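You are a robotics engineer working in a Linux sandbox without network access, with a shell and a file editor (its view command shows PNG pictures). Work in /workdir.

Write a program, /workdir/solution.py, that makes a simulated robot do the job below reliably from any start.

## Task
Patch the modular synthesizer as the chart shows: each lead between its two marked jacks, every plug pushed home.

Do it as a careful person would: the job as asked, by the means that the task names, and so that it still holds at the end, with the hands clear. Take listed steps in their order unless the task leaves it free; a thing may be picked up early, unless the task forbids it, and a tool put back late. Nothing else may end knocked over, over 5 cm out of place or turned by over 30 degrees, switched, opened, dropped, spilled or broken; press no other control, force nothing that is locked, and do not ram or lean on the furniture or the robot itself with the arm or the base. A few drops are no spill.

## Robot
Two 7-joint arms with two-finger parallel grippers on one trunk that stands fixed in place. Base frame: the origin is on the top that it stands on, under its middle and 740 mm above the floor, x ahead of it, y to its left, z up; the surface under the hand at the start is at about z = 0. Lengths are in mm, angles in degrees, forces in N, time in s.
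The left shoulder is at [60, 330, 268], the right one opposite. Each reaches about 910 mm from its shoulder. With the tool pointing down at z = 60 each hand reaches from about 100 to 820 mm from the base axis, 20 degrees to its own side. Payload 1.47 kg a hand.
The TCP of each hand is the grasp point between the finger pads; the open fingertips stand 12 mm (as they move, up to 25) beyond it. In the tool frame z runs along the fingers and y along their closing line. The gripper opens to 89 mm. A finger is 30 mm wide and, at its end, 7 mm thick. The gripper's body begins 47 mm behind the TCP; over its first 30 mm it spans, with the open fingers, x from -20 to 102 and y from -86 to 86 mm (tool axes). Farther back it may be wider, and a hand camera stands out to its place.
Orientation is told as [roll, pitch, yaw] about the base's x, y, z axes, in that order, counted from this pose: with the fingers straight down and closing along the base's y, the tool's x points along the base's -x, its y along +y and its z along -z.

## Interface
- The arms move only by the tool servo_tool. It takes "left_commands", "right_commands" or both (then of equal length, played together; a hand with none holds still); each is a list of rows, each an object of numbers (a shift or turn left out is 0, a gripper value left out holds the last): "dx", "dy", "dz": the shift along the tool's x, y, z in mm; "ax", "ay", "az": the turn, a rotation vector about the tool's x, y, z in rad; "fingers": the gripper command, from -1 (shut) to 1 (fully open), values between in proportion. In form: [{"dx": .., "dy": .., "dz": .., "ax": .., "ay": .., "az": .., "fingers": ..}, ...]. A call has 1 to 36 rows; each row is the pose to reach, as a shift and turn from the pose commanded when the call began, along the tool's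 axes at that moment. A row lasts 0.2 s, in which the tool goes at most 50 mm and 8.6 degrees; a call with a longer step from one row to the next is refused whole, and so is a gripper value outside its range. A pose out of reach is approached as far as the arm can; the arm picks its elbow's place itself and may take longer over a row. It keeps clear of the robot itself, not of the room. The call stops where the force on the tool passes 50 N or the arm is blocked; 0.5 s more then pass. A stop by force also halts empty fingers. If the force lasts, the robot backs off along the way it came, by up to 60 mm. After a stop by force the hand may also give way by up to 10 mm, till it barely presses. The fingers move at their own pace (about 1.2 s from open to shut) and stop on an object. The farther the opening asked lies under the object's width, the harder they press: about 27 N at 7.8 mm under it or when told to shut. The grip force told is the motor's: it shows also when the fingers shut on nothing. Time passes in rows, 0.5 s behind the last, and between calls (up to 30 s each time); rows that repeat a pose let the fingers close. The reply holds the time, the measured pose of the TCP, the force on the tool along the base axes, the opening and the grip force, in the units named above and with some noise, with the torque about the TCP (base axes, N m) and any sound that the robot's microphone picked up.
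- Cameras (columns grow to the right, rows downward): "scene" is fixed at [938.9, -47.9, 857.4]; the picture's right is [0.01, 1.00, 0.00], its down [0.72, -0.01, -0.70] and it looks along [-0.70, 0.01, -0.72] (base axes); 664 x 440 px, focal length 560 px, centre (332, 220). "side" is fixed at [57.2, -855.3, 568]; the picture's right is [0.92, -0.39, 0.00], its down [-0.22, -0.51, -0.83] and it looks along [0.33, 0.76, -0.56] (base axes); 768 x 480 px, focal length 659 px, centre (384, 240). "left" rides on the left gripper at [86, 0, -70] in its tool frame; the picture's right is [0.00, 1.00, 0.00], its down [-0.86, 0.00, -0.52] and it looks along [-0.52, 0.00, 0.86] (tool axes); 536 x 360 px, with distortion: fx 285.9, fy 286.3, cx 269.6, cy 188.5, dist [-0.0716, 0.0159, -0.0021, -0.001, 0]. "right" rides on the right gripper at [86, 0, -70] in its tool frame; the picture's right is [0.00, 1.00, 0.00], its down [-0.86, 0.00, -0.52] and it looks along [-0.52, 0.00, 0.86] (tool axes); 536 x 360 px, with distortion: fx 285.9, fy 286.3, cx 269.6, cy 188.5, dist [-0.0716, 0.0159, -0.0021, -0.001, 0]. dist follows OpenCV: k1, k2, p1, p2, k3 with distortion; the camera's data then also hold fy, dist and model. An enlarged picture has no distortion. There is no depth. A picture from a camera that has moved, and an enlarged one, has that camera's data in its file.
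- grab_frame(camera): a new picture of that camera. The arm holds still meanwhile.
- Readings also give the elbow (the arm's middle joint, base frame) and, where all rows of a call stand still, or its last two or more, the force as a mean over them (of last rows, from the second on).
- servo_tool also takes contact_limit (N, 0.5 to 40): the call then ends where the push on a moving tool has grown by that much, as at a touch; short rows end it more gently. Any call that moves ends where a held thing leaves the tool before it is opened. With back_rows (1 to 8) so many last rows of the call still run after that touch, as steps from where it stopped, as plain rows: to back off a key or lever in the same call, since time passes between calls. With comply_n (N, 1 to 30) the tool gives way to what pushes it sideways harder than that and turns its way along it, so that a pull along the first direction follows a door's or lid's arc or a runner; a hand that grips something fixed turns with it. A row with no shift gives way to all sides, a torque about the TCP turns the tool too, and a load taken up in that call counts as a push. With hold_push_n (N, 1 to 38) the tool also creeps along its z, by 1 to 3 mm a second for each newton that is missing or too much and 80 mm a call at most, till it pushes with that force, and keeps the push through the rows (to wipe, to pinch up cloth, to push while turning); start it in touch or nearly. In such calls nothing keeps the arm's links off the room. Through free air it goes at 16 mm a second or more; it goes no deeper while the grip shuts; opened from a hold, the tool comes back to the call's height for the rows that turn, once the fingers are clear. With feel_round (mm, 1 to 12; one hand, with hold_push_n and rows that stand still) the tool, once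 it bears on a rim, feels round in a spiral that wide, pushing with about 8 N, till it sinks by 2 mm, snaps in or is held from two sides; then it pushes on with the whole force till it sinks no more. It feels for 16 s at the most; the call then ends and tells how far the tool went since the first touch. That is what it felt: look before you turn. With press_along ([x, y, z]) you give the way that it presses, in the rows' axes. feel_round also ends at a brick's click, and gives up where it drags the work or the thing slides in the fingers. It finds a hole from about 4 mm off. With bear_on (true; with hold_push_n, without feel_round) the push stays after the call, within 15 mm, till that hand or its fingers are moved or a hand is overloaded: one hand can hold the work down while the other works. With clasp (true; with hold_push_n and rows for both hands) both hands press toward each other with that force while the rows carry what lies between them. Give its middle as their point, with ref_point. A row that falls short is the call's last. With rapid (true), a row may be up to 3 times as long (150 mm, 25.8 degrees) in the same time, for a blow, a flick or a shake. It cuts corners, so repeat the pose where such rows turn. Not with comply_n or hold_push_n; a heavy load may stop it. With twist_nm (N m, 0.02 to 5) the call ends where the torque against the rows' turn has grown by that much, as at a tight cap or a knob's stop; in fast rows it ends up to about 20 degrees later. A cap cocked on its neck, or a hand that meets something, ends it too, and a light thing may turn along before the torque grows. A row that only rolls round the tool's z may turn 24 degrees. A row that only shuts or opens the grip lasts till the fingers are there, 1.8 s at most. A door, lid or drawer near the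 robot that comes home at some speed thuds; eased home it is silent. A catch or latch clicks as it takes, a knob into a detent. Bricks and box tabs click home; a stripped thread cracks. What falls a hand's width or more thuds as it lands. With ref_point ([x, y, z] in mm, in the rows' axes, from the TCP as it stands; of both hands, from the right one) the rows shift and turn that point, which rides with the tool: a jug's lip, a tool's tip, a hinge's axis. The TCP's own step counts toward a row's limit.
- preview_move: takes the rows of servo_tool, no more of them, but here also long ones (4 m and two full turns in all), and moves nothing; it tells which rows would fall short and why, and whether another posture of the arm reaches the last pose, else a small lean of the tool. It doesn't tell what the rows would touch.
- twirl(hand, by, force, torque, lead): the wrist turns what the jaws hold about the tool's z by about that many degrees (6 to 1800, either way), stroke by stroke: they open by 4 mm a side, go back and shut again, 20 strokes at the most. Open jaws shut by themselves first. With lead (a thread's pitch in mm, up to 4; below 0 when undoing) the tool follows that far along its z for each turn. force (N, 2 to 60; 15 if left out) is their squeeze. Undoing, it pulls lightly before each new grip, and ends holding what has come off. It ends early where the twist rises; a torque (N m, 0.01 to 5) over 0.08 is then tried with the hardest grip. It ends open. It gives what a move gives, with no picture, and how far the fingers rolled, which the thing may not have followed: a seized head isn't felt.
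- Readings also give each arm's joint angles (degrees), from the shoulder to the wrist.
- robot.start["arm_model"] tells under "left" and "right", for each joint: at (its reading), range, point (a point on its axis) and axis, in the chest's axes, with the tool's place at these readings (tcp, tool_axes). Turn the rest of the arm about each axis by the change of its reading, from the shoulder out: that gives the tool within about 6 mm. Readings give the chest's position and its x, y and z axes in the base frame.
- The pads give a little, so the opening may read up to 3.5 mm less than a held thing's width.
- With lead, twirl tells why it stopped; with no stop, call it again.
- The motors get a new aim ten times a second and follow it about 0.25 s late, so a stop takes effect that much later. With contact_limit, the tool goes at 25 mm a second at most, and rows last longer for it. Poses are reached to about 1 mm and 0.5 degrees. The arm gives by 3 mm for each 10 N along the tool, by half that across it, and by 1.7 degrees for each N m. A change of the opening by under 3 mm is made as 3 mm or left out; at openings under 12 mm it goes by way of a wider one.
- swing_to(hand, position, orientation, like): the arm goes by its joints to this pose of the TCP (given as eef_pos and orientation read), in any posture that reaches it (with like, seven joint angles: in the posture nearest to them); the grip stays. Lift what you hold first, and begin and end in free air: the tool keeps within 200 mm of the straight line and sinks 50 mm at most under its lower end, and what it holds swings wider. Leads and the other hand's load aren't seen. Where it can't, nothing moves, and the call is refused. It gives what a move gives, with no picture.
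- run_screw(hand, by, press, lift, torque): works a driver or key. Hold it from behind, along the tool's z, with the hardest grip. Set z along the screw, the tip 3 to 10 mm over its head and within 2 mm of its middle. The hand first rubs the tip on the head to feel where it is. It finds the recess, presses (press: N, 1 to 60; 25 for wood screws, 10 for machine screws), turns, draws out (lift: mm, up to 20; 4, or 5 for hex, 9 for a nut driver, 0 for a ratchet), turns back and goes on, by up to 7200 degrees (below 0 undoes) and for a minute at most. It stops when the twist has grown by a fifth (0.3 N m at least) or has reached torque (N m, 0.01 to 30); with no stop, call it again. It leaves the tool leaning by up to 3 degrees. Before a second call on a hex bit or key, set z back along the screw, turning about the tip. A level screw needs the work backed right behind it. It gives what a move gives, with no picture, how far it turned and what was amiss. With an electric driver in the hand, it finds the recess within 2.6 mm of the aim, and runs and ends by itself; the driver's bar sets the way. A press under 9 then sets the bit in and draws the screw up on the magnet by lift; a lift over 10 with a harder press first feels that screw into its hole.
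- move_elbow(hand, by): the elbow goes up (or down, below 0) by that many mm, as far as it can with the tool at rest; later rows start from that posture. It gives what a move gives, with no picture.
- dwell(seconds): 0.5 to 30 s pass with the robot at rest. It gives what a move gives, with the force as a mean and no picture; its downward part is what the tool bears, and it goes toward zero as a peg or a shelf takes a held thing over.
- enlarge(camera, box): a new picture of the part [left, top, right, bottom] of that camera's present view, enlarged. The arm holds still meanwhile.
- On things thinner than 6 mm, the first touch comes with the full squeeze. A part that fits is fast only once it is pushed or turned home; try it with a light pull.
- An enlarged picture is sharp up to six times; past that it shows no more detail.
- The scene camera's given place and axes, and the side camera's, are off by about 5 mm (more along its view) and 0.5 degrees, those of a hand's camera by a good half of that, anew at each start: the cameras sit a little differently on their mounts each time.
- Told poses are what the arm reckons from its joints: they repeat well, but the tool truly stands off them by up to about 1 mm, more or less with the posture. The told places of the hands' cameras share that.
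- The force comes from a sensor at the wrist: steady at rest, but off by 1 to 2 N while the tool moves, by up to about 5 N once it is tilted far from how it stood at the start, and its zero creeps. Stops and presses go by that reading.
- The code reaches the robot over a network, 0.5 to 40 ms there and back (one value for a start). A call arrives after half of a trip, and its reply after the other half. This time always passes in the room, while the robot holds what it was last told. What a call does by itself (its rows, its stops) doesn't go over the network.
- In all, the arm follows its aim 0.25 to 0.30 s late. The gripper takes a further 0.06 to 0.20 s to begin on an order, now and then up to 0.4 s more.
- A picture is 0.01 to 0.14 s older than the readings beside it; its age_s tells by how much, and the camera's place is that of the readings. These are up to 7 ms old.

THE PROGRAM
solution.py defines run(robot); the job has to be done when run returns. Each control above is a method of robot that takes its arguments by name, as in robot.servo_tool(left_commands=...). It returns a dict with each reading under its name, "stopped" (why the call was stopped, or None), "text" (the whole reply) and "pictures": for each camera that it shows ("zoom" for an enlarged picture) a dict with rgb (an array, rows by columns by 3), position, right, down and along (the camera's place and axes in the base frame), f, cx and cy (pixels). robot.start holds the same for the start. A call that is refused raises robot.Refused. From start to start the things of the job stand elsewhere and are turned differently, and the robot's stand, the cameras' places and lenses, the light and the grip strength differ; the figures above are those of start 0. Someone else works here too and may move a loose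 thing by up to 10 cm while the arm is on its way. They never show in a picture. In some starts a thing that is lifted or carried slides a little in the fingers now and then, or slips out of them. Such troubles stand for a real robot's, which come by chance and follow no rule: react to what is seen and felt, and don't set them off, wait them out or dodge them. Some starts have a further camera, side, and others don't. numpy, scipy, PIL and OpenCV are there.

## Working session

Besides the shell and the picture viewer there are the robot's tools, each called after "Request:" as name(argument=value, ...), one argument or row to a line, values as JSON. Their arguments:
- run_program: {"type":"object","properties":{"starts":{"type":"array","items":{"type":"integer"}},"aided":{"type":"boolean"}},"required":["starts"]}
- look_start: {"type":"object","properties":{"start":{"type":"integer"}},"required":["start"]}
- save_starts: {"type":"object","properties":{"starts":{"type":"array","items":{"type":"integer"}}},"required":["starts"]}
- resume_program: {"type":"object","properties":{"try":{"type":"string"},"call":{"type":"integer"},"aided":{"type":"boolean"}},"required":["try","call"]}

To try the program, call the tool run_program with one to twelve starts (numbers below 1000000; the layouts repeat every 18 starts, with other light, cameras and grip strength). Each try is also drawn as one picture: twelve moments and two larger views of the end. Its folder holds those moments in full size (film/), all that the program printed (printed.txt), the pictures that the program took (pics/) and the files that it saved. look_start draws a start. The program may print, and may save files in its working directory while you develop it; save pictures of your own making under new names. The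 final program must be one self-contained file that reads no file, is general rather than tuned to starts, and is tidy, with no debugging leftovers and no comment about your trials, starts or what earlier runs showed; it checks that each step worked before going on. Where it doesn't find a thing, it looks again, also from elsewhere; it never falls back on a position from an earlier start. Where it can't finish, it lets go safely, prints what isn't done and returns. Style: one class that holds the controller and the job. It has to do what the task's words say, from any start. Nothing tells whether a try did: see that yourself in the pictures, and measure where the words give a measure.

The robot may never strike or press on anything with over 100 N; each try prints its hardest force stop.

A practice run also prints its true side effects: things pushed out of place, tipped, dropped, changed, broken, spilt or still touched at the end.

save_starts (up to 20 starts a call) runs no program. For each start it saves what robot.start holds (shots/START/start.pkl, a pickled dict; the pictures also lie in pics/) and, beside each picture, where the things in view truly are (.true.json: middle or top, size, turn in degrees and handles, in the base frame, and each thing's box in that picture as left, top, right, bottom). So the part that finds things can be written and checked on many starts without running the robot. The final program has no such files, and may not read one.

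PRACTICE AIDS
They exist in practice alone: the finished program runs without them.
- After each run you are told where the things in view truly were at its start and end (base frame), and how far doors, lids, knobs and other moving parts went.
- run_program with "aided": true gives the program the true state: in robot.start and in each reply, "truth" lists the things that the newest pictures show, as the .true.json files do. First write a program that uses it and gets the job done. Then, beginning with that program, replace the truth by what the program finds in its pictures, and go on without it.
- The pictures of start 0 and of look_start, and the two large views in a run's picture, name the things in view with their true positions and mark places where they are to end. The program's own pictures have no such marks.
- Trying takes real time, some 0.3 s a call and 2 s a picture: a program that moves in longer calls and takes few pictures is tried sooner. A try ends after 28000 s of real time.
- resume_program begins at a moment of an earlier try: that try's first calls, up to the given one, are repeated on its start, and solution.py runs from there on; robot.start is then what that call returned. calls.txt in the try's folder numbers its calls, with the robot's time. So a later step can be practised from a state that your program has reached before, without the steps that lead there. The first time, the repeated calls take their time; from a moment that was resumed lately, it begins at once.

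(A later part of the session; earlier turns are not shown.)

```bash
cd /workdir && ls -la && ls src runs && wc -l src/*.py && cat src/00_head.py src/10_kin.py
```

```text
total 132
drwxr-xr-x  8 agent agent  4096 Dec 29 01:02 .
drwxr-xr-x 22 root  root   4096 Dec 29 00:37 ..
-rw-r--r--  1 agent agent  3372 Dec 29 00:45 base.py
-rw-r--r--  1 agent agent  2395 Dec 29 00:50 c1.py
-rw-r--r--  1 agent agent  1317 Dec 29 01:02 dev_tail.py
-rw-r--r--  1 agent agent   668 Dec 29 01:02 exp.py
-rw-r--r--  1 agent agent  1068 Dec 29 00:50 g1.py
-rw-r--r--  1 agent agent  1413 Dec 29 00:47 k1.py
-rw-r--r--  1 agent agent  3451 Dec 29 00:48 kin.py
-rw-r--r--  1 agent agent  1148 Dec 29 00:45 m1.py
-rw-r--r--  1 agent agent   425 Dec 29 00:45 mont.py
-rw-r--r--  1 agent agent  1020 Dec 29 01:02 off.py
-rw-r--r--  1 agent agent  1062 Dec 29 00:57 p1.py
-rw-r--r--  1 agent agent  1037 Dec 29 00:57 p2.py
-rw-r--r--  1 agent agent  1731 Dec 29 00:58 p3.py
-rw-r--r--  1 agent agent  1586 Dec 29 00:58 p4.py
drwxr-xr-x  2 agent agent  4096 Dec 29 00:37 pics
drwxr-xr-x  6 agent agent  4096 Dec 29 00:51 runs
drwxr-xr-x 20 agent agent  4096 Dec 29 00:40 shots
-rw-r--r--  1 agent agent 39138 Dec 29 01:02 solution.py
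drwxr-xr-x  2 agent agent  4096 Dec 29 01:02 src
drwxr-xr-x  3 agent agent  4096 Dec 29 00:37 start0
-rw-r--r--  1 agent agent  1182 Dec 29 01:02 t1.py
drwxr-xr-x  2 agent agent  4096 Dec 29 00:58 v
runs:
002_start0
003_start0
004_start0
005_start0

src:
00_head.py
10_kin.py
20_motion.py
30_see.py
  120 src/00_head.py
  174 src/10_kin.py
  172 src/20_motion.py
  220 src/30_see.py
  686 total
"""Patch a modular synthesizer as its chart shows.

Both hand cameras are calibrated on the panel's jacks and the chart is read by colour.  Each plug
is then found in 3D, taken with a slanted hand, turned upright, measured in the fingers and pushed
home.  Lengths are in mm and forces in N; angles are in degrees unless they are joint angles.
"""
from types import SimpleNamespace as Record

import cv2
import numpy as np
from scipy.ndimage import distance_transform_edt, map_coordinates, maximum_filter
from scipy.optimize import least_squares
from scipy.spatial.transform import Rotation

HANDS = ("left", "right")
SIDE = {"left": 1, "right": -1}
COLOURS = ("red", "blue", "yellow", "green")
UP = np.array([0.0, 0.0, 1.0])
TOOL_DOWN = np.diag([-1.0, 1.0, -1.0])

# The hand camera in the tool frame: its place, and its right, down and viewing axes as rows.
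LENS = np.array([86.0, 0.0, -70.0])
LENS_AXES = np.array([[0.0, 1.0, 0.0], [-0.8557, 0.0, -0.5175], [-0.5175, 0.0, 0.8557]])

# The synthesizer, from the middle of its panel: x toward the knobs, y toward the LFO.
JACKS = {
    "LFO SINE": (-13, 168), "OSC RAMP": (-13, 104), "FILTER CUTOFF": (-13, 20),
    "ENV OUT": (-13, -64), "AMP LEVEL": (-13, -148), "LFO SQUARE": (-58, 168),
    "OSC PULSE": (-58, 104), "FILTER IN": (-58, 46), "FILTER OUT": (-58, -6),
    "ENV GATE": (-58, -64), "AMP IN": (-58, -122), "AMP OUT": (-58, -174),
}
LAYOUT = np.array([[x, y, 0.0] for x, y in JACKS.values()])
KNOBS = np.array([[62.0, y, 0.0] for y in (168, 104, 20, -64, -148)])
CASE = np.array([92.0, 214.0])
PANEL_HEIGHT = 52.5
WASHER = 10.25
NUT = 1.5

# The chart, from the middle of its lower edge: across (to the left) and up its leaning face.
CHART_LEAN = 29.0
CHART_SIZE = np.array([425.0, 305.0])
CHART_MARKS = np.c_[0.98 * LAYOUT[:, 1], 206.0 + LAYOUT[:, 0]]
CHART_KEYS = np.array([[177.0, height] for height in (91, 68, 45, 22)])

# A plug, by distance from its tip: black ring, collar, coloured barrel, cone and sleeve.
RING, COLLAR, BARREL, CONE, SLEEVE, TAIL = 7.2, 30.0, 38.0, 68.5, 75.5, 86.0
PIN_RADIUS, RADIUS = 3.1, 7.7
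CORD = 390.0

# The grid in which cords are mapped.
GRID_START = np.array([-40.0, -700.0, 2.0])
GRID_STEP = 5.0
GRID_SHAPE = (124, 280, 64)

# Posture: preferred joint angles, their weights, and the margin kept from the joints' ends.
EASY = np.radians([40.0, 0.0, 0.0, 120.0, 0.0, 80.0, 0.0])
EASY_WEIGHT = np.array([0.3, 0.7, 1.0, 0.5, 0.5, 0.5, 0.0])
JOINT_MARGIN = np.radians([20.0, 20.0, 20.0, 16.0, 20.0, 20.0, 18.0])


class Patcher:
    """The robot's controller and the patching job."""

    def __init__(self, robot):
        self.robot = robot
        self.state = robot.start
        self.random = np.random.default_rng(0)
        self.arm = {hand: self.arm_model(hand) for hand in HANDS}
        self.aim = {hand: self.pose(hand) for hand in HANDS}
        self.mount = {hand: np.zeros(6) for hand in HANDS}
        self.panel = {}
        self.chart = None
        self.patch = {}
        self.seated = {}
        self.loose = []
        self.cords = {}
        self.cord_distance = None
        self.held = {hand: None for hand in HANDS}

    # ---------------------------------------------------------------- geometry

    @staticmethod
    def unit(vector):
        return vector / (np.linalg.norm(vector, axis=-1, keepdims=True) + 1e-12)

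    @staticmethod
    def turn(axis, degrees):
        return Rotation.from_euler(axis, degrees, degrees=True).as_matrix()

    @staticmethod
    def heading(degrees):
        angle = np.radians(degrees)
        return np.stack([np.cos(angle), np.sin(angle), np.zeros_like(angle)], -1)

    @staticmethod
    def angle(first, second):
        return np.degrees(np.arccos(np.clip(np.sum(first * second, -1), -1, 1)))

    @staticmethod
    def rod_distance(points, starts, ends):
        """Distances of points (n, 3) to line segments (k, 3), as an array (n, k)."""
        spans = ends - starts
        length = np.sum(spans * spans, 1) + 1e-9
        along = points @ spans.T - np.sum(starts * spans, 1)
        part = np.clip(along / length, 0, 1)
        square = np.sum(points * points, 1)[:, None] - 2 * points @ starts.T + np.sum(starts * starts, 1)
        return np.sqrt(np.maximum(square - part * (2 * along - part * length), 0))

    def on_panel(self, local, hand=None):
        """Panel points in the base frame, as one arm reckons it or as both do on average."""
        panel = self.panel[hand] if hand else np.mean(list(self.panel.values()), 0)
        return panel[:3] + np.asarray(local, float) @ self.turn("z", panel[3]).T

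    def to_panel(self, points):
        panel = np.mean(list(self.panel.values()), 0)
        return (points - panel[:3]) @ self.turn("z", panel[3])

    def mouth(self, jack, hand=None):
        return self.on_panel([*JACKS[jack], NUT], hand)

    # ---------------------------------------------------------------- kinematics

    def arm_model(self, hand):
        model = self.state["arm_model"][hand]
        chest = np.array(self.state["chest position"])
        axes = self.unit(np.array(model["axis"]))
        return Record(at=np.radians(model["at"]), limits=np.radians(model["range"]), axes=axes,
                      points=np.array(model["point"]) + chest, tcp=np.array(model["tcp"]) + chest,
                      tool=Rotation.from_matrix(np.array(model["tool_axes"]).T).as_matrix(),
                      cross=np.array([np.cross(np.eye(3), axis) for axis in axes]))

    def chain(self, hand, joints):
        """TCP, tool axes, joint places and joint axes for a batch of postures."""
        arm = self.arm[hand]
        change = np.atleast_2d(joints) - arm.at
        sin, cos = np.sin(change)[..., None, None], np.cos(change)[..., None, None]
        frame = np.tile(np.eye(3), (len(change), 1, 1))
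        shift = np.zeros((len(change), 3))
        places, axes = [], []
        for i, cross in enumerate(arm.cross):
            places.append(frame @ arm.points[i] + shift)
            axes.append(frame @ arm.axes[i])
            frame = frame @ (np.eye(3) + sin[:, i] * cross + (1 - cos[:, i]) * (cross @ cross))
            shift = places[-1] - frame @ arm.points[i]
        return frame @ arm.tcp + shift, frame @ arm.tool, np.stack(places, 1), np.stack(axes, 1)

    def excess(self, hand, joints):
        """How far the joints stand inside the margin at their ends (signed)."""
        limits = self.arm[hand].limits
        return joints - np.clip(joints, limits[:, 0] + JOINT_MARGIN, limits[:, 1] - JOINT_MARGIN)

    def strain(self, hand, joints):
        return (np.sum((EASY_WEIGHT * (joints - EASY)) ** 2, -1)
                + np.sum((8 * self.excess(hand, joints)) ** 2, -1))

    def solve(self, hand, place, axes, joints, ease=True, steps=25):
        """Inverse kinematics for a batch; axes may be None.  Gives the joints and which are exact."""
        joints = np.array(np.atleast_2d(joints), float)
        limits = self.arm[hand].limits + np.radians([4, -4])
        for step in range(steps + 1):
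            tcp, tool, places, pivots = self.chain(hand, joints)
            error = (place - tcp) / 300
            jacobian = np.cross(pivots, tcp[:, None] - places) / 300
            if axes is not None:
                rest = axes @ tool.transpose(0, 2, 1)
                spin = (rest - rest.transpose(0, 2, 1))[:, [2, 0, 1], [1, 2, 0]] / 2
                size = np.arctan2(np.linalg.norm(spin, axis=1), (np.trace(rest, axis1=1, axis2=2) - 1) / 2)
                error = np.c_[error, self.unit(spin) * size[:, None]]
                jacobian = np.concatenate([jacobian, pivots], 2)
            if step == steps:
                return joints, np.linalg.norm(error, axis=1) < 0.006
            excess = self.excess(hand, joints)
            pull = 1e-4 * ease * EASY_WEIGHT ** 2
            wall = 3e-3 * (excess != 0)
            damping = 1e-4 + 0.01 * np.sum(error * error, 1, keepdims=True)
            normal = jacobian @ jacobian.transpose(0, 2, 1) + (pull + wall + damping)[:, None] * np.eye(7)
            slope = (jacobian @ error[..., None])[..., 0] - pull * (joints - EASY) - wall * excess
            move = np.linalg.solve(normal, slope[..., None])[..., 0]
            move /= np.maximum(1, np.abs(move).max(1, keepdims=True) / 0.5)
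            joints = np.clip(joints + move, limits[:, 0], limits[:, 1])

    def postures(self, hand, poses):
        """The distinct easy postures for each pose, as (index of the pose, joints)."""
        if not poses:
            return np.zeros(0, int), np.zeros((0, 7))
        seeds = np.radians([[40, 0, 0, 130, roll, 70, spin] for roll in (-70, 0, 70) for spin in (-130, 0, 130)])
        owner = np.repeat(np.arange(len(poses)), len(seeds))
        place, axes = (np.array(part)[owner] for part in zip(*poses))
        joints = np.tile(seeds, (len(poses), 1))
        reach = place - 200 * axes[:, :, 2] - self.arm[hand].points[0]
        joints[:, 0] = np.arctan2(reach[:, 1], reach[:, 0]) * self.arm[hand].axes[0, 2]
        joints, exact = self.solve(hand, place, axes, joints)
        strain = self.strain(hand, joints)
        kept = []
        for i in sorted(np.flatnonzero(exact & (strain < 7)), key=lambda i: (owner[i], strain[i])):
            twins = [k for k in kept[-len(seeds):] if owner[k] == owner[i]]
            if all(np.abs(joints[k] - joints[i]).max() > 0.7 for k in twins):
                kept.append(i)
        return owner[kept], joints[kept]

    # ---------------------------------------------------------------- clearance

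    @staticmethod
    def hand_balls(width):
        """The gripper as balls (x, y, z, radius with its margin) in the tool frame."""
        y = width / 2
        paired = [(x, y + 3.5, z, 3) for x in (-12.5, 12.5) for z in (22, 11, 0, -11)]
        paired += [(0, y + 3.5, 22, 3), (0, y + 7, 9, 8), (0, y + 7, -7, 8), (0, y + 11, -22, 15),
                   (0, 22, -38, 17), (0, y + 28, -35, 12), (0, y + 43, -46, 13), (0, 52, -62, 13),
                   (-13, 40, -58, 15), (13, 40, -58, 15), (0, 28, -72, 29), (0, 23, -102, 34),
                   (0, 17, -135, 40), (-48, 9, -88, 14), (-48, 9, -112, 14)]
        single = [(0, 0, -68, 30), (92, 0, -82, 24), (72, 0, -97, 13), (55, 0, -108, 13),
                  (0, 0, -172, 54), (0, 0, -208, 54), (0, 0, -243, 58)]
        paired = np.array(paired, float)
        return np.r_[paired, paired * [1, -1, 1, 1], single]

    def tool_balls(self, width, plug=None):
        balls = self.hand_balls(width)
        if plug is None:
            return balls
        spots = ((3, 5), (17, 5), (37, 9), (52, 9), (66, 9), (82, 6))
        return np.r_[balls, [[*(plug.tip - s * plug.axis), radius] for s, radius in spots]]

    def body(self, hand, joints, balls):
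        """Centres (postures, balls, 3) and radii of the tool's balls followed by the arm's."""
        tcp, tool, places, _ = self.chain(hand, joints)
        centres = tcp[:, None] + balls[:, :3] @ tool.transpose(0, 2, 1)
        elbow, wrist = places[:, 3], places[:, 5]
        arm = [wrist + (elbow - wrist) * part for part in (0, 0.2, 0.4, 0.6, 0.8, 1)]
        radii = np.r_[balls[:, 3], 65, 60, 60, 65, 70, 75]
        return np.concatenate([centres, np.stack(arm, 1)], 1), radii, places

    def obstacles(self, hand, spare=None):
        """Boxes and rods that this hand has to keep clear of, but for one spared plug or jack."""
        boxes, rods = [], [([0, 0, 0], [0, 0, 1200], 25), ([0, 0, 0], [0, 0, 45], 55)]
        for arm in self.arm.values():
            foot = arm.points[0] * [1, 1, 0]
            rods += [(foot, arm.points[0], 52), (arm.points[0] - 40 * UP, arm.points[0], 75)]
            boxes.append((foot, np.eye(3), np.array([55, 55, 10])))
        other = HANDS[hand == "left"]
        tcp, tool, places, _ = (part[0] for part in self.chain(other, self.joints(other)))
        wrist = tcp - 243 * tool[:, 2]
        rods += [(places[1], places[3], 75), (places[3], places[5], 75), (places[5], wrist, 70),
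                 (wrist, tcp - 30 * tool[:, 2], 85), (wrist, tcp + tool @ LENS, 45)]
        if self.panel:
            own = hand if hand in self.panel else None
            frame = self.on_panel(np.eye(3), own) - self.on_panel(np.zeros(3), own)
            boxes.append((self.on_panel([0, 0, -50], own), frame, np.r_[CASE, 50]))
            boxes += [(self.on_panel([0, end * (CASE[1] - 6), -44], own), frame, np.r_[CASE[0], 7, 50])
                      for end in (-1, 1)]
            rods += [(knob, knob + 14 * UP, 14) for knob in self.on_panel(KNOBS, own)]
            rods += [(self.mouth(jack, own), self.mouth(jack, own) + 48 * UP, 10)
                     for jack in self.seated if jack != spare]
        if self.chart is not None:
            frame = self.chart_frame(self.chart)
            middle = self.on_chart(self.chart, [0, CHART_SIZE[1] / 2]) + 60 * frame[2]
            boxes.append((middle, frame, np.r_[CHART_SIZE / 2 + 10, 70]))
        rods += [(plug.tip - 25 * plug.axis, plug.tip - 70 * plug.axis, 8)
                 for plug in self.loose if plug is not spare]
        floor = self.panel[hand][2] - PANEL_HEIGHT if hand in self.panel else 0.0
        starts, ends, radii = (np.array(part, float) for part in zip(*rods))
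        return Record(boxes=boxes, starts=starts, ends=ends, radii=radii, floor=floor)

    def room(self, points, world):
        """Signed distance from points to the nearest obstacle."""
        flat = points.reshape(-1, 3)
        distance = (self.rod_distance(flat, world.starts, world.ends) - world.radii).min(1)
        distance = np.minimum(distance, flat[:, 2] - world.floor)
        for middle, frame, half in world.boxes:
            beyond = np.abs((flat - middle) @ frame.T) - half
            outside = np.linalg.norm(np.maximum(beyond, 0), axis=1)
            distance = np.minimum(distance, outside + np.minimum(beyond.max(1), 0))
        return distance.reshape(points.shape[:-1])

    def cord_room(self, points):
        """Distance from points to the nearest cord that was seen."""
        if self.cord_distance is None:
            return np.full(points.shape[:-1], 999.0)
        index = np.rint((points - GRID_START) / GRID_STEP).astype(int)
        inside = np.clip(index, 0, np.array(GRID_SHAPE) - 1)
        beyond = GRID_STEP * np.abs(index - inside).max(-1)
        return self.cord_distance[inside[..., 0], inside[..., 1], inside[..., 2]] + beyond

    def gaps(self, hand, joints, balls, world):
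        """For each posture the gaps of all balls to hard things, and how deep they press into cords."""
        centres, radii, places = self.body(hand, joints, balls)
        gaps = self.room(centres, world) - radii
        tool = centres[:, :len(balls)]
        shoulder, span = places[:, 1:2], places[:, 3:4] - places[:, 1:2]
        part = np.clip(np.sum((tool - shoulder) * span, 2) / np.sum(span * span, 2), 0, 1)
        own = np.linalg.norm(tool - shoulder - part[..., None] * span, axis=2) - 60 - balls[:, 3]
        gaps[:, :len(balls)] = np.minimum(gaps[:, :len(balls)], own)
        return gaps, np.maximum(radii + 4 - self.cord_room(centres), 0).max(1)
```

```bash
cd /workdir && cat src/20_motion.py src/30_see.py
```

```text
    # ---------------------------------------------------------------- motion

    def call(self, control, **arguments):
        reply = getattr(self.robot, control)(**arguments)
        if "left_eef_pos" in reply:
            self.state = reply
        return reply

    def pose(self, hand):
        axes = Rotation.from_euler("xyz", self.state[hand + "_orientation"], degrees=True).as_matrix()
        return np.array(self.state[hand + "_eef_pos"], float), axes @ TOOL_DOWN

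    def joints(self, hand):
        return np.radians(self.state[hand + "_joint angles"])

    def width(self, hand):
        return self.state[hand + "_grip_width"]

    def force(self, hand):
        return np.array(self.state[hand + "_wrist_force"], float)

    def grip(self, hand, width):
        """Set the opening; 0 shuts the fingers with full force."""
        self.call("servo_tool", **{hand + "_commands": [{"fingers": float(width / 44.5 - 1)}]})

    def follow(self, hand, poses, limit=None, step=20.0):
        """Move the tool along straight lines through poses.  False if it was stopped or fell short."""
        dense, (last_place, last_axes) = [], self.aim[hand]
        for place, axes in poses:
            spin = Rotation.from_matrix(last_axes.T @ axes).as_rotvec()
            count = int(max(np.linalg.norm(place - last_place) / step, np.linalg.norm(spin) / 0.1)) + 1
            dense += [(last_place + (place - last_place) * part,
                       last_axes @ Rotation.from_rotvec(spin * part).as_matrix())
                      for part in np.arange(1, count + 1) / count]
            last_place, last_axes = place, axes
        while dense:
            batch, dense = dense[:30], dense[30:]
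            origin, frame = self.aim[hand]
            rows = [dict(zip(("dx", "dy", "dz", "ax", "ay", "az"),
                             np.r_[(place - origin) @ frame,
                                   Rotation.from_matrix(frame.T @ axes).as_rotvec()].tolist()))
                    for place, axes in batch]
            options = {"contact_limit": float(limit)} if limit else {}
            reply = self.call("servo_tool", **{hand + "_commands": rows}, **options)
            self.aim[hand] = batch[-1]
            short = np.linalg.norm(self.pose(hand)[0] - batch[-1][0]) - 0.35 * np.linalg.norm(self.force(hand))
            if reply["stopped"] or short > 4:
                self.aim[hand] = self.pose(hand)
                return False
        return True

    def shift(self, hand, offset, limit=None, step=20.0):
        place, axes = self.aim[hand]
        return self.follow(hand, [(place + offset, axes)], limit, step)

    def swing(self, hand, joints, pose):
        """Go by the joints to a posture.  False if that is refused or stopped."""
        orientation = Rotation.from_matrix(pose[1] @ TOOL_DOWN).as_euler("xyz", degrees=True)
        try:
            reply = self.call("swing_to", hand=hand, position=pose[0].tolist(),
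                              orientation=orientation.tolist(), like=np.degrees(joints).tolist())
        except self.robot.Refused:
            return False
        arrived = not reply["stopped"] and np.linalg.norm(self.pose(hand)[0] - pose[0]) < 4
        self.aim[hand] = pose if arrived else self.pose(hand)
        return arrived

    def route(self, hand, start, goal, balls, world, leash=None):
        """Four postures from start to goal that keep clear of things, or None.

        The two in between are improved by sampling.  A leash (point in the tool, anchor, length)
        keeps the cord of a carried plug slack.
        """
        parts = np.linspace(0, 3, 37)
        blend = np.maximum(0, 1 - np.abs(parts[:, None] - np.arange(4)))
        end_gaps = self.gaps(hand, np.array([start, goal]), balls, world)[0]
        least = np.minimum(0, end_gaps.min(0))
        wanted = np.minimum(25, end_gaps.min(0) + 60 * np.minimum(parts, 3 - parts)[:, None])
        limits = self.arm[hand].limits + np.radians([6, -6])

        def judge(vias):
            knots = np.concatenate([np.tile(start, (len(vias), 1, 1)), vias, np.tile(goal, (len(vias), 1, 1))], 1)
            joints = (blend @ knots).reshape(-1, 7)
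            gaps, press = self.gaps(hand, joints, balls, world)
            gaps = gaps.reshape(len(vias), len(parts), -1)
            tcp, tool = self.chain(hand, joints)[:2]
            stride = np.linalg.norm(np.diff(tcp.reshape(len(vias), -1, 3), axis=1), axis=2)
            hit = np.maximum(least - gaps, 0).max((1, 2))
            near = np.maximum(wanted - gaps, 0).max(2)
            if leash:
                stretch = np.linalg.norm(tcp + tool @ leash[0] - leash[1], axis=1).reshape(len(vias), -1)
                near = near + np.maximum(stretch - np.maximum(leash[2], stretch[:, [0, -1]].max(1)[:, None]), 0)
            trouble = near + 0.5 * press.reshape(len(vias), -1)
            cost = (20 * hit + np.sum((trouble[:, 1:] + trouble[:, :-1]) * (stride + 5), 1) / 100
                    + stride.sum(1) / 40 + 4 * np.linalg.norm(np.diff(knots, axis=1), axis=2).sum(1))
            return cost, hit, trouble.max(1)

        straight = start + (goal - start) * np.array([[1 / 3], [2 / 3]])
        cost, hit, trouble = judge(straight[None])
        if hit[0] == 0 and trouble[0] < 1:
            return np.array([start, *straight, goal])
        ends = self.chain(hand, np.array([start, goal]))[0]
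        bends = np.array([[x, 0, z] for x in (0, -80, 80) for z in (0, 60, 130, 220)], float)
        places = np.concatenate([ends[0] + (ends[1] - ends[0]) * np.array([[part], [1 - part]]) + bends[:, None]
                                 for part in (0.1, 1 / 3)])
        vias = self.solve(hand, places.reshape(-1, 3), None, np.tile(straight, (len(places), 1)), False, 8)[0]
        vias = np.r_[straight[None], vias.reshape(-1, 2, 7)]
        for spread in (0.2, 0.2, 0.15, 0.12, 0.1, 0.07, 0.05, 0.04):
            best = vias[np.argsort(judge(vias)[0])[:4]]
            noise = self.random.normal(0, spread, (28, 2, 7)) * (self.random.random((28, 2, 7)) < 0.4)
            vias = np.clip(np.r_[best, np.tile(best, (7, 1, 1)) + noise], limits[:, 0], limits[:, 1])
        cost, hit, _ = judge(vias)
        return np.array([start, *vias[cost.argmin()], goal]) if hit[cost.argmin()] < 1 else None

    def travel(self, hand, goal, pose, spare=None, leash=None):
        """Take the hand to a posture; where it may brush a cord it goes slowly and stops at a pull."""
        balls = self.tool_balls(self.width(hand), self.held[hand])
        world = self.obstacles(hand, spare)
        knots = self.route(hand, self.joints(hand), goal, balls, world, leash)
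        if knots is None:
            return False
        if np.allclose(np.diff(knots, 2, axis=0), 0):
            knots = knots[[0, -1]]
        for first, last in zip(knots, knots[1:]):
            ends = self.chain(hand, np.array([first, last]))[0]
            pieces = int(max(np.abs(last - first).max() / 2.2, np.linalg.norm(ends[1] - ends[0]) / 250)) + 1
            for piece in range(pieces):
                joints = first + (last - first) * np.linspace(piece, piece + 1, 13)[:, None] / pieces
                poses = list(zip(*self.chain(hand, joints)[:2]))
                if np.allclose(joints[-1], goal):
                    poses[-1] = pose
                brushing = self.gaps(hand, joints, balls, world)[1].max() > 0
                if not self.leg(hand, joints, poses, brushing):
                    return False
        return True

    def leg(self, hand, joints, poses, brushing):
        """One piece of a route, by the joints in free air and by guarded rows among cords."""
        if not brushing:
            if self.swing(hand, joints[-1], poses[-1]):
                return True
            if np.abs(self.joints(hand) - joints[0]).max() > 0.3:
                return False
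        for i in (4, 8, 12):
            if not self.follow(hand, poses[i - 3:i + 1], limit=7) and self.state["stopped"]:
                return False
            astray = np.linalg.norm(self.pose(hand)[0] - poses[i][0]) > 4
            if astray or np.abs(self.joints(hand) - joints[i]).max() > 0.35:
                if not self.swing(hand, joints[i], poses[i]) and astray:
                    return False
        return True

    def reach(self, hand, poses):
        """Take the hand to the first of these poses that it can get to."""
        balls = self.tool_balls(self.width(hand), self.held[hand])
        for pose in poses:
            joints = self.postures(hand, [pose])[1]
            if not len(joints):
                continue
            joints = joints[self.gaps(hand, joints, balls, self.obstacles(hand))[0].min(1) > 5]
            cost = self.strain(hand, joints) + 0.5 * np.abs(joints - self.joints(hand)).max(1, initial=0)
            if any(self.travel(hand, joints[i], pose) for i in np.argsort(cost)[:2]):
                return True
        return False

    def viewpoint(self, lens, target, spin=0.0):
        """The tool pose with its camera at lens, looking at target; spin turns it about the vertical."""
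        along = self.unit(np.asarray(target, float) - lens)
        right = self.unit(np.cross(self.heading(spin), along))
        axes = Rotation.from_matrix(np.c_[right, np.cross(along, right), along] @ LENS_AXES).as_matrix()
        return lens - axes @ LENS, axes

    # ---------------------------------------------------------------- pictures

    def look(self, hand, points=None):
        """A picture from the hand's camera, enlarged around points if these are given."""
        if points is None:
            picture = self.call("grab_frame", camera=hand)["pictures"][hand]
        else:
            pixels = self.project(self.whole_view(hand), points)
            size = np.array(self.robot.start["pictures"][hand]["rgb"].shape[1::-1], float)
            half = size / 2 * np.clip(np.max(np.ptp(pixels, axis=0) / size), 1 / 6, 1)
            middle = np.clip((pixels.min(0) + pixels.max(0)) / 2, half, size - half)
            box = np.r_[middle - half, middle + half].round().astype(int).tolist()
            picture = self.call("enlarge", camera=hand, box=box)["pictures"]["zoom"]
        return self.view(hand, picture, np.array([picture[key] for key in ("right", "down", "along")]),
                         np.array(picture["position"]))

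    def whole_view(self, hand):
        """The camera as it stands now, without a new picture."""
        place, axes = self.pose(hand)
        return self.view(hand, self.robot.start["pictures"][hand], LENS_AXES @ axes.T, place + axes @ LENS)

    def view(self, hand, picture, axes, place):
        return Record(hand=hand, rgb=picture["rgb"], told_place=place, told_axes=axes, width=self.width(hand),
                      focus=np.array([picture["f"], picture.get("fy", picture["f"])]), maps={},
                      centre=np.array([picture["cx"], picture["cy"]]), dist=picture.get("dist"))

    def camera(self, view):
        """Place and axes of a view's camera, corrected for the way it sits on its mount."""
        mount = self.mount[view.hand]
        return (view.told_place + mount[:3] @ view.told_axes,
                Rotation.from_rotvec(mount[3:]).as_matrix() @ view.told_axes)

    def project(self, view, points):
        """Pixels of points; those far outside the lens's field come out far outside the picture."""
        place, axes = self.camera(view)
        local = (points - place) @ axes.T
        depth = np.maximum(local[..., 2], 1e-3)
        x, y = np.clip(local[..., 0] / depth, -1.6, 1.6), np.clip(local[..., 1] / depth, -1.6, 1.6)
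        if view.dist is not None:
            k1, k2, p1, p2, k3 = view.dist
            square = x * x + y * y
            scale = 1 + square * (k1 + square * (k2 + square * k3))
            x, y = (x * scale + 2 * p1 * x * y + p2 * (square + 2 * x * x),
                    y * scale + 2 * p2 * x * y + p1 * (square + 2 * y * y))
        return np.stack([x, y], -1) * view.focus + view.centre

    def rays(self, view, pixels):
        matrix = np.array([[view.focus[0], 0, view.centre[0]], [0, view.focus[1], view.centre[1]], [0, 0, 1]])
        flat = cv2.undistortPoints(np.array(pixels, float).reshape(-1, 1, 2), matrix, view.dist)[:, 0]
        return self.unit(np.c_[flat, np.ones(len(flat))] @ self.camera(view)[1])

    def sample(self, view, name, points):
        """Values of one of a view's maps at points in space; nan where they are out of sight."""
        pixels = self.project(view, points)
        return map_coordinates(self.layer(view, name), [pixels[..., 1], pixels[..., 0]], order=1, cval=np.nan)

    def layer(self, view, name):
        """A map of a picture: 'light' is log brightness, a colour's name how much it is of that colour."""
        if not view.maps:
            rgb = cv2.GaussianBlur(view.rgb.astype(np.float32), (0, 0), 0.6)
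            red, green, blue = np.log(rgb + 8).transpose(2, 0, 1)
            warm, cold = red - green, blue - green
            tints = {"red": np.minimum((warm - 0.35) / 0.4, (cold + 0.3) / 0.25),
                     "blue": np.minimum((-warm - 0.1) / 0.2, (cold - warm - 0.5) / 0.35),
                     "yellow": np.minimum((-cold - 0.2) / 0.35, (-cold - warm) / 0.25),
                     "green": np.minimum((-warm - 0.12) / 0.3, (-warm - 2 * cold) / 0.4)}
            view.maps = {colour: np.clip(tint, 0, 1) for colour, tint in tints.items()}
            view.maps["any"] = np.max(list(view.maps.values()), 0)
            view.maps["light"] = np.log(rgb.mean(2) + 8)
            hidden = self.finger_mask(view)
            for layer in view.maps.values():
                layer[hidden] = np.nan
        return view.maps[name]

    def finger_mask(self, view):
        """The pixels that the view's own fingers cover."""
        mask = np.zeros(view.rgb.shape[:2], np.uint8)
        axes = view.told_axes.T @ LENS_AXES
        y = view.width / 2
        tip = 25 - 13 * (view.width / 89) ** 4
        blocks = (((-15, 15), (y + 0.5, y + 7), (tip - 40, tip)), ((-8, 8), (y + 7, y + 14), (tip - 45, tip - 7)),
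                  ((-14, 14), (y + 3, y + 21), (tip - 62, tip - 40)), ((-8, 8), (y + 14, y + 52), (tip - 72, tip - 50)))
        for block in blocks:
            corners = np.stack(np.meshgrid(*block), -1).reshape(-1, 3)
            for side in (-1, 1):
                pixels = self.project(view, view.told_place + (corners * [1, side, 1] - LENS) @ axes.T)
                cv2.fillConvexPoly(mask, cv2.convexHull(pixels.round().astype(np.int32)), 1)
        return mask > 0

    # ---------------------------------------------------------------- the synthesizer and the chart

    def ring_contrast(self, view, centres):
        """How well each point stands in the middle of a jack's dark washer on the light panel."""
        spokes = self.heading(np.arange(0, 360, 22.5))
        around = centres[..., None, :]
        contrast = (self.sample(view, "light", around + (WASHER + 2.5) * spokes)
                    - self.sample(view, "light", around + (WASHER - 1.2) * spokes))
        return np.sort(np.nan_to_num(contrast, nan=-1), -1)[..., 3]

    def find_panel(self, view):
        """The panel's pose (x, y, z, yaw) from the pattern of its jacks, or None."""
        step = 2.0
        xs, ys = np.arange(60, 560, step), np.arange(-500, 500, step)
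        grid = np.stack(np.meshgrid(xs, ys, [PANEL_HEIGHT], indexing="ij"), -1)[:, :, 0]
        rings = maximum_filter(np.clip(self.ring_contrast(view, grid), 0, 0.25), 5)
        best, pose = 1.5, None
        for yaw in np.arange(-60, 60.1, 1.5):
            offsets = np.rint(LAYOUT @ self.turn("z", yaw).T / step).astype(int)
            score = cv2.blur(sum(np.roll(rings, -offset[:2], (0, 1)) for offset in offsets), (3, 3))
            if score.max() > best:
                best, pose = score.max(), np.r_[grid[np.unravel_index(score.argmax(), score.shape)], yaw]
        return pose

    def find_jacks(self, view, span):
        """The jacks that a view shows within span of their expected places, as (index, pixel)."""
        steps = np.arange(-span, span + 0.1, 1.0)
        nearby = np.stack(np.meshgrid(steps, steps, [0]), -1).reshape(-1, 3)
        spokes = self.heading(np.arange(0, 360, 11.25))
        radii = WASHER + np.arange(-1.5, 2.1, 0.1)
        design = np.c_[spokes[:, :2], np.ones(len(spokes))]
        found = []
        for index, centre in enumerate(self.on_panel(LAYOUT, view.hand)):
            contrast = self.ring_contrast(view, centre + nearby)
            if contrast.max() < 0.1:
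                continue
            centre = centre + nearby[contrast.argmax()]
            for _ in range(3):
                light = np.exp(self.sample(view, "light", centre + radii[:, None, None] * spokes))
                rise = np.nan_to_num(np.gradient(light, axis=0)).clip(0) ** 3
                edge = radii @ rise / (rise.sum(0) + 1e-9)
                fit = np.linalg.lstsq(design, edge, rcond=None)[0]
                centre = centre + [fit[0], fit[1], 0]
            if np.std(edge - design @ fit) < 0.3 and abs(fit[2] - WASHER) < 0.8:
                found.append((index, self.project(view, centre)))
        return found

    def adjust(self, hand, views):
        """Fit the camera's mount and the panel's pose to the jacks in views.  True if that fits well."""
        for span in (8, 3):
            sightings = [(view, *map(np.array, zip(*found))) for view in views
                         if (found := self.find_jacks(view, span))]
            if sum(len(indices) >= 4 for _, indices, _ in sightings) < 3:
                return False

            def misfit(values):
                self.mount[hand], self.panel[hand] = values[:6] * [1, 1, 1, 0.01, 0.01, 0.01], values[6:]
                jacks = self.on_panel(LAYOUT, hand)
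                errors = [(self.project(view, jacks[indices]) - pixels).ravel() for view, indices, pixels in sightings]
                return np.r_[np.concatenate(errors), values[:6] * [0.1, 0.1, 0.1, 0.5, 0.5, 0.5]]

            start = np.r_[self.mount[hand] * [1, 1, 1, 100, 100, 100], self.panel[hand]]
            errors = misfit(least_squares(misfit, start, loss="soft_l1", f_scale=0.4).x)
        return np.median(np.abs(errors)) < 0.5

    def chart_frame(self, chart):
        """Rows: across the chart to the left, up its face, and into it."""
        return (self.turn("z", chart[2]) @ self.turn("y", CHART_LEAN))[:, [1, 2, 0]].T

    def on_chart(self, chart, local):
        return np.array([chart[0], chart[1], 0]) + np.asarray(local, float) @ self.chart_frame(chart)[:2]

    def read_chart(self, views):
        """Find the chart by its coloured marks and read which jacks each lead joins.  True if it is clear."""
        marks = np.r_[CHART_KEYS, CHART_MARKS]
        spot = np.array([[0, 0], [5, 0], [-5, 0], [0, 5], [0, -5]])

        def tint(name, points):
            values = np.array([self.sample(view, name, points) for view in views])
            return np.nansum(values, 0) / np.maximum(np.isfinite(values).sum(0), 1)

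        chart = np.r_[self.on_panel([200, 0, 0])[:2], np.mean(list(self.panel.values()), 0)[3]]
        for span, step, swing, spots in ((160, 8, 3.0, spot[:1]), (8, 2, 0.5, spot), (3, 1, 0.25, spot)):
            steps = np.arange(-span, span + 0.1, step)
            shifts = np.stack(np.meshgrid(steps, steps, [0]), -1).reshape(-1, 3)
            best = -1
            for yaw in chart[2] + swing * np.arange(-8, 9):
                points = self.on_chart([*chart[:2], yaw], marks[:, None] + spots) + shifts[:, None, None]
                score = tint("any", points).mean(2).sum(1)
                if score.max() > best:
                    best, found = score.max(), np.r_[chart[:2] + shifts[score.argmax(), :2], yaw]
            chart = found
        points = self.on_chart(chart, CHART_MARKS[:, None] + spot)
        patch = {colour: [jack for jack, value in zip(JACKS, tint(colour, points).mean(1)) if value > 0.55]
                 for colour in COLOURS}
        if best < 8 or any(len(jacks) != 2 for jacks in patch.values()):
            return False
        self.chart, self.patch = chart, patch
        return True

    def park(self, hand):
        """Raise the hand over its own side of the table, looking down at it."""
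        lenses = [np.array([x, SIDE[hand] * y, z]) for z in (470.0, 520.0) for y in (380, 450) for x in (330, 380)]
        return self.reach(hand, [self.viewpoint(lens, lens * [0.9, 1, 0], -20 * SIDE[hand]) for lens in lenses])

    def calibrate(self, hand):
        """Look at the panel from several sides, to learn its pose and the camera's mount."""
        side, views = SIDE[hand], []
        for x, y in ((250, 20), (250, 200), (350, -100), (200, -200)):
            if self.panel:
                break
            lens = np.array([x, side * y, 440.0])
            if self.reach(hand, [self.viewpoint(lens, lens * [1, 1, 0] + [50, 0, 0])]):
                pose = self.find_panel(self.look(hand))
                if pose is not None:
                    self.panel[hand] = pose
        if not self.panel:
            return False
        self.panel[hand] = np.mean(list(self.panel.values()), 0)
        stations = (((-150, 30, 320), (110, 10, 0), 0), ((-60, 10, 270), (-10, 10, 0), -10),
                    ((-110, 170, 270), (0, 0, 0), -45), ((-100, -110, 270), (0, 0, 0), 35),
                    ((-30, -140, 280), (-20, 0, 0), 80), ((-170, -40, 300), (90, -20, 0), 10),
                    ((-70, 90, 300), (-10, 40, 0), -30), ((-80, -50, 320), (0, -20, 0), 20))
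        for count, (lens, target, spin) in enumerate(stations, 1):
            lens, target = self.on_panel(np.array([lens, target]) * [1, side, 1])
            if self.reach(hand, [self.viewpoint(lens + rise * UP, target, side * spin) for rise in (0, 50)]):
                views.append(self.look(hand))
            if count >= 5 and self.adjust(hand, views) and (self.patch or self.read_chart(views)):
                return True
        return False
```

```bash
cd /workdir && cat dev_tail.py exp.py off.py mont.py t1.py
```

```text
import pickle, time
np.set_printoptions(precision=1, suppress=True, linewidth=200)
class Dev(Patcher):
    def __init__(self, robot):
        super().__init__(robot); self.log=[]; self.t0=time.time(); self.tag=''; self.truth={}
    def say(self,*a): print('[%5.0f %5.0f]'%(self.state['t'],time.time()-self.t0),*a,flush=True)
    def call(self, control, **a):
        try: r=super().call(control, **a)
        except self.robot.Refused as e:
            self.say('REFUSED',control,str(e)[:200]); raise
        if r.get('stopped'): self.say('stopped',control,r['stopped'][:150])
        known=('t:','left','right','chest')
        extra=[l for l in r['text'].split('\n') if l and not l.startswith(known) and not l.startswith('stopped') and control not in('grab_frame','enlarge')]
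        if extra: self.say('text',extra)
        return r
    def look(self, hand, points=None):
        v=super().look(hand, points)
        d=dict(vars(v)); d['maps']={}; d['rgb']=cv2.imencode('.png',v.rgb)[1]
        self.log.append(dict(view=d,tag=self.tag,t=self.state['t'],pose=self.pose(hand),truth=self.state.get('truth'),held=self.held[hand]))
        return v
    def dump(self):
        pickle.dump(dict(log=self.log,mount=self.mount,panel=self.panel,chart=self.chart,patch=self.patch,seated=self.seated),open('log.pkl','wb'))
def run(robot):
    d=Dev(robot)
    try:
        for h in HANDS: d.grip(h,30)
        d.say('park',d.park('right'))
        for h in HANDS:
            d.tag='cal'
            d.say('cal',h,d.calibrate(h),d.mount[h]*[1,1,1,57,57,57],d.panel.get(h),d.chart)
            d.tag='survey'
            for lens,tgt,spin in (((300,150,480),(300,230,0),-10),((180,330,460),(270,330,0),-20),((380,450,470),(290,380,0),-25)):
                s=np.array([1,SIDE[h],1.])
                if d.reach(h,[d.viewpoint(lens*s,tgt*s,spin*SIDE[h])]): d.look(h)
                else: d.say('no reach',lens)
            d.say('park',d.park(h))
        d.say(d.patch)
    finally: d.dump()
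import glob,pickle,sys
exec(''.join(open(f).read() for f in sorted(glob.glob('/workdir/src/[0-8]*.py'))))
np.set_printoptions(precision=1, suppress=True, linewidth=200)
class Fake:
    class Refused(Exception): pass
    def __init__(s,n): s.start=pickle.load(open(f'/workdir/shots/{n%18}/start.pkl','rb'))
def load(run):
    D=pickle.load(open(glob.glob(f'/workdir/runs/{run}*/log.pkl')[0],'rb')); n=int(glob.glob(f'/workdir/runs/{run}*')[0].split('start')[1].split('_')[0])
    d=Patcher(Fake(n))
    for k in('mount','panel','chart','patch'): setattr(d,k,D[k])
    for e in D['log']:
        e['view']['rgb']=cv2.imdecode(e['view']['rgb'],1); e['view']=Record(**e['view'])
    return d,D['log']
def mont(ims,cols,f='/workdir/v/a.png',w=None,h=None):
    w=w or ims[0].shape[1]; h=h or ims[0].shape[0]
    ims=[cv2.resize(i,(w,h),interpolation=cv2.INTER_AREA) for i in ims]
    while len(ims)%cols: ims.append(0*ims[0])
    cv2.imwrite(f,np.vstack([np.hstack(ims[i:i+cols]) for i in range(0,len(ims),cols)])[...,::-1])
import sys
from PIL import Image, ImageDraw
out, cols = sys.argv[1], int(sys.argv[2]); fs = sys.argv[3:]
ims=[Image.open(f).convert('RGB') for f in fs]
w=max(i.width for i in ims); h=max(i.height for i in ims)
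W=Image.new('RGB',(w*cols,h*((len(ims)+cols-1)//cols)))
for k,(i,f) in enumerate(zip(ims,fs)):
    ImageDraw.Draw(i).text((3,3),f.split('/')[-1],fill=(255,255,0))
    W.paste(i,((k%cols)*w,(k//cols)*h))
W.save(out)
exec(open('off.py').read())
import time
class Sim(Fake):
    def swing_to(s,hand,position,orientation,like):
        st=dict(s.d.state); st[hand+'_eef_pos']=position; st[hand+'_orientation']=orientation; st[hand+'_joint angles']=like; st['stopped']=None
        print('   swing',np.array(position),np.array(like).round()); return st
d=Patcher(Sim(0)); d.robot.d=d
t=time.time(); print(d.park('right'),time.time()-t)
d.panel={'left':np.array([300,-40,52.5,0])}
for hand in HANDS:
  side=SIDE[hand]
  stations = (((-150, 30, 320), (110, 10, 0), 0), ((-60, 10, 270), (-10, 10, 0), -10),
                    ((-110, 170, 270), (0, 0, 0), -45), ((-100, -110, 270), (0, 0, 0), 35),
                    ((-30, -140, 280), (-20, 0, 0), 80))
  for lens,target,spin in stations:
    lens, target = d.on_panel(np.array([lens, target]) * [1, side, 1]); t=time.time()
    print(hand,d.reach(hand, [d.viewpoint(lens, target, side * spin)]),round(time.time()-t,2))
  for lens,tgt,spin in (((300,150,480),(300,230,0),-10),((180,330,460),(270,330,0),-20),((380,450,470),(290,380,0),-25)):
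    s=np.array([1,side,1.]); print(d.reach(hand,[d.viewpoint(lens*s,tgt*s,spin*side)]))
  print(d.park(hand))
```

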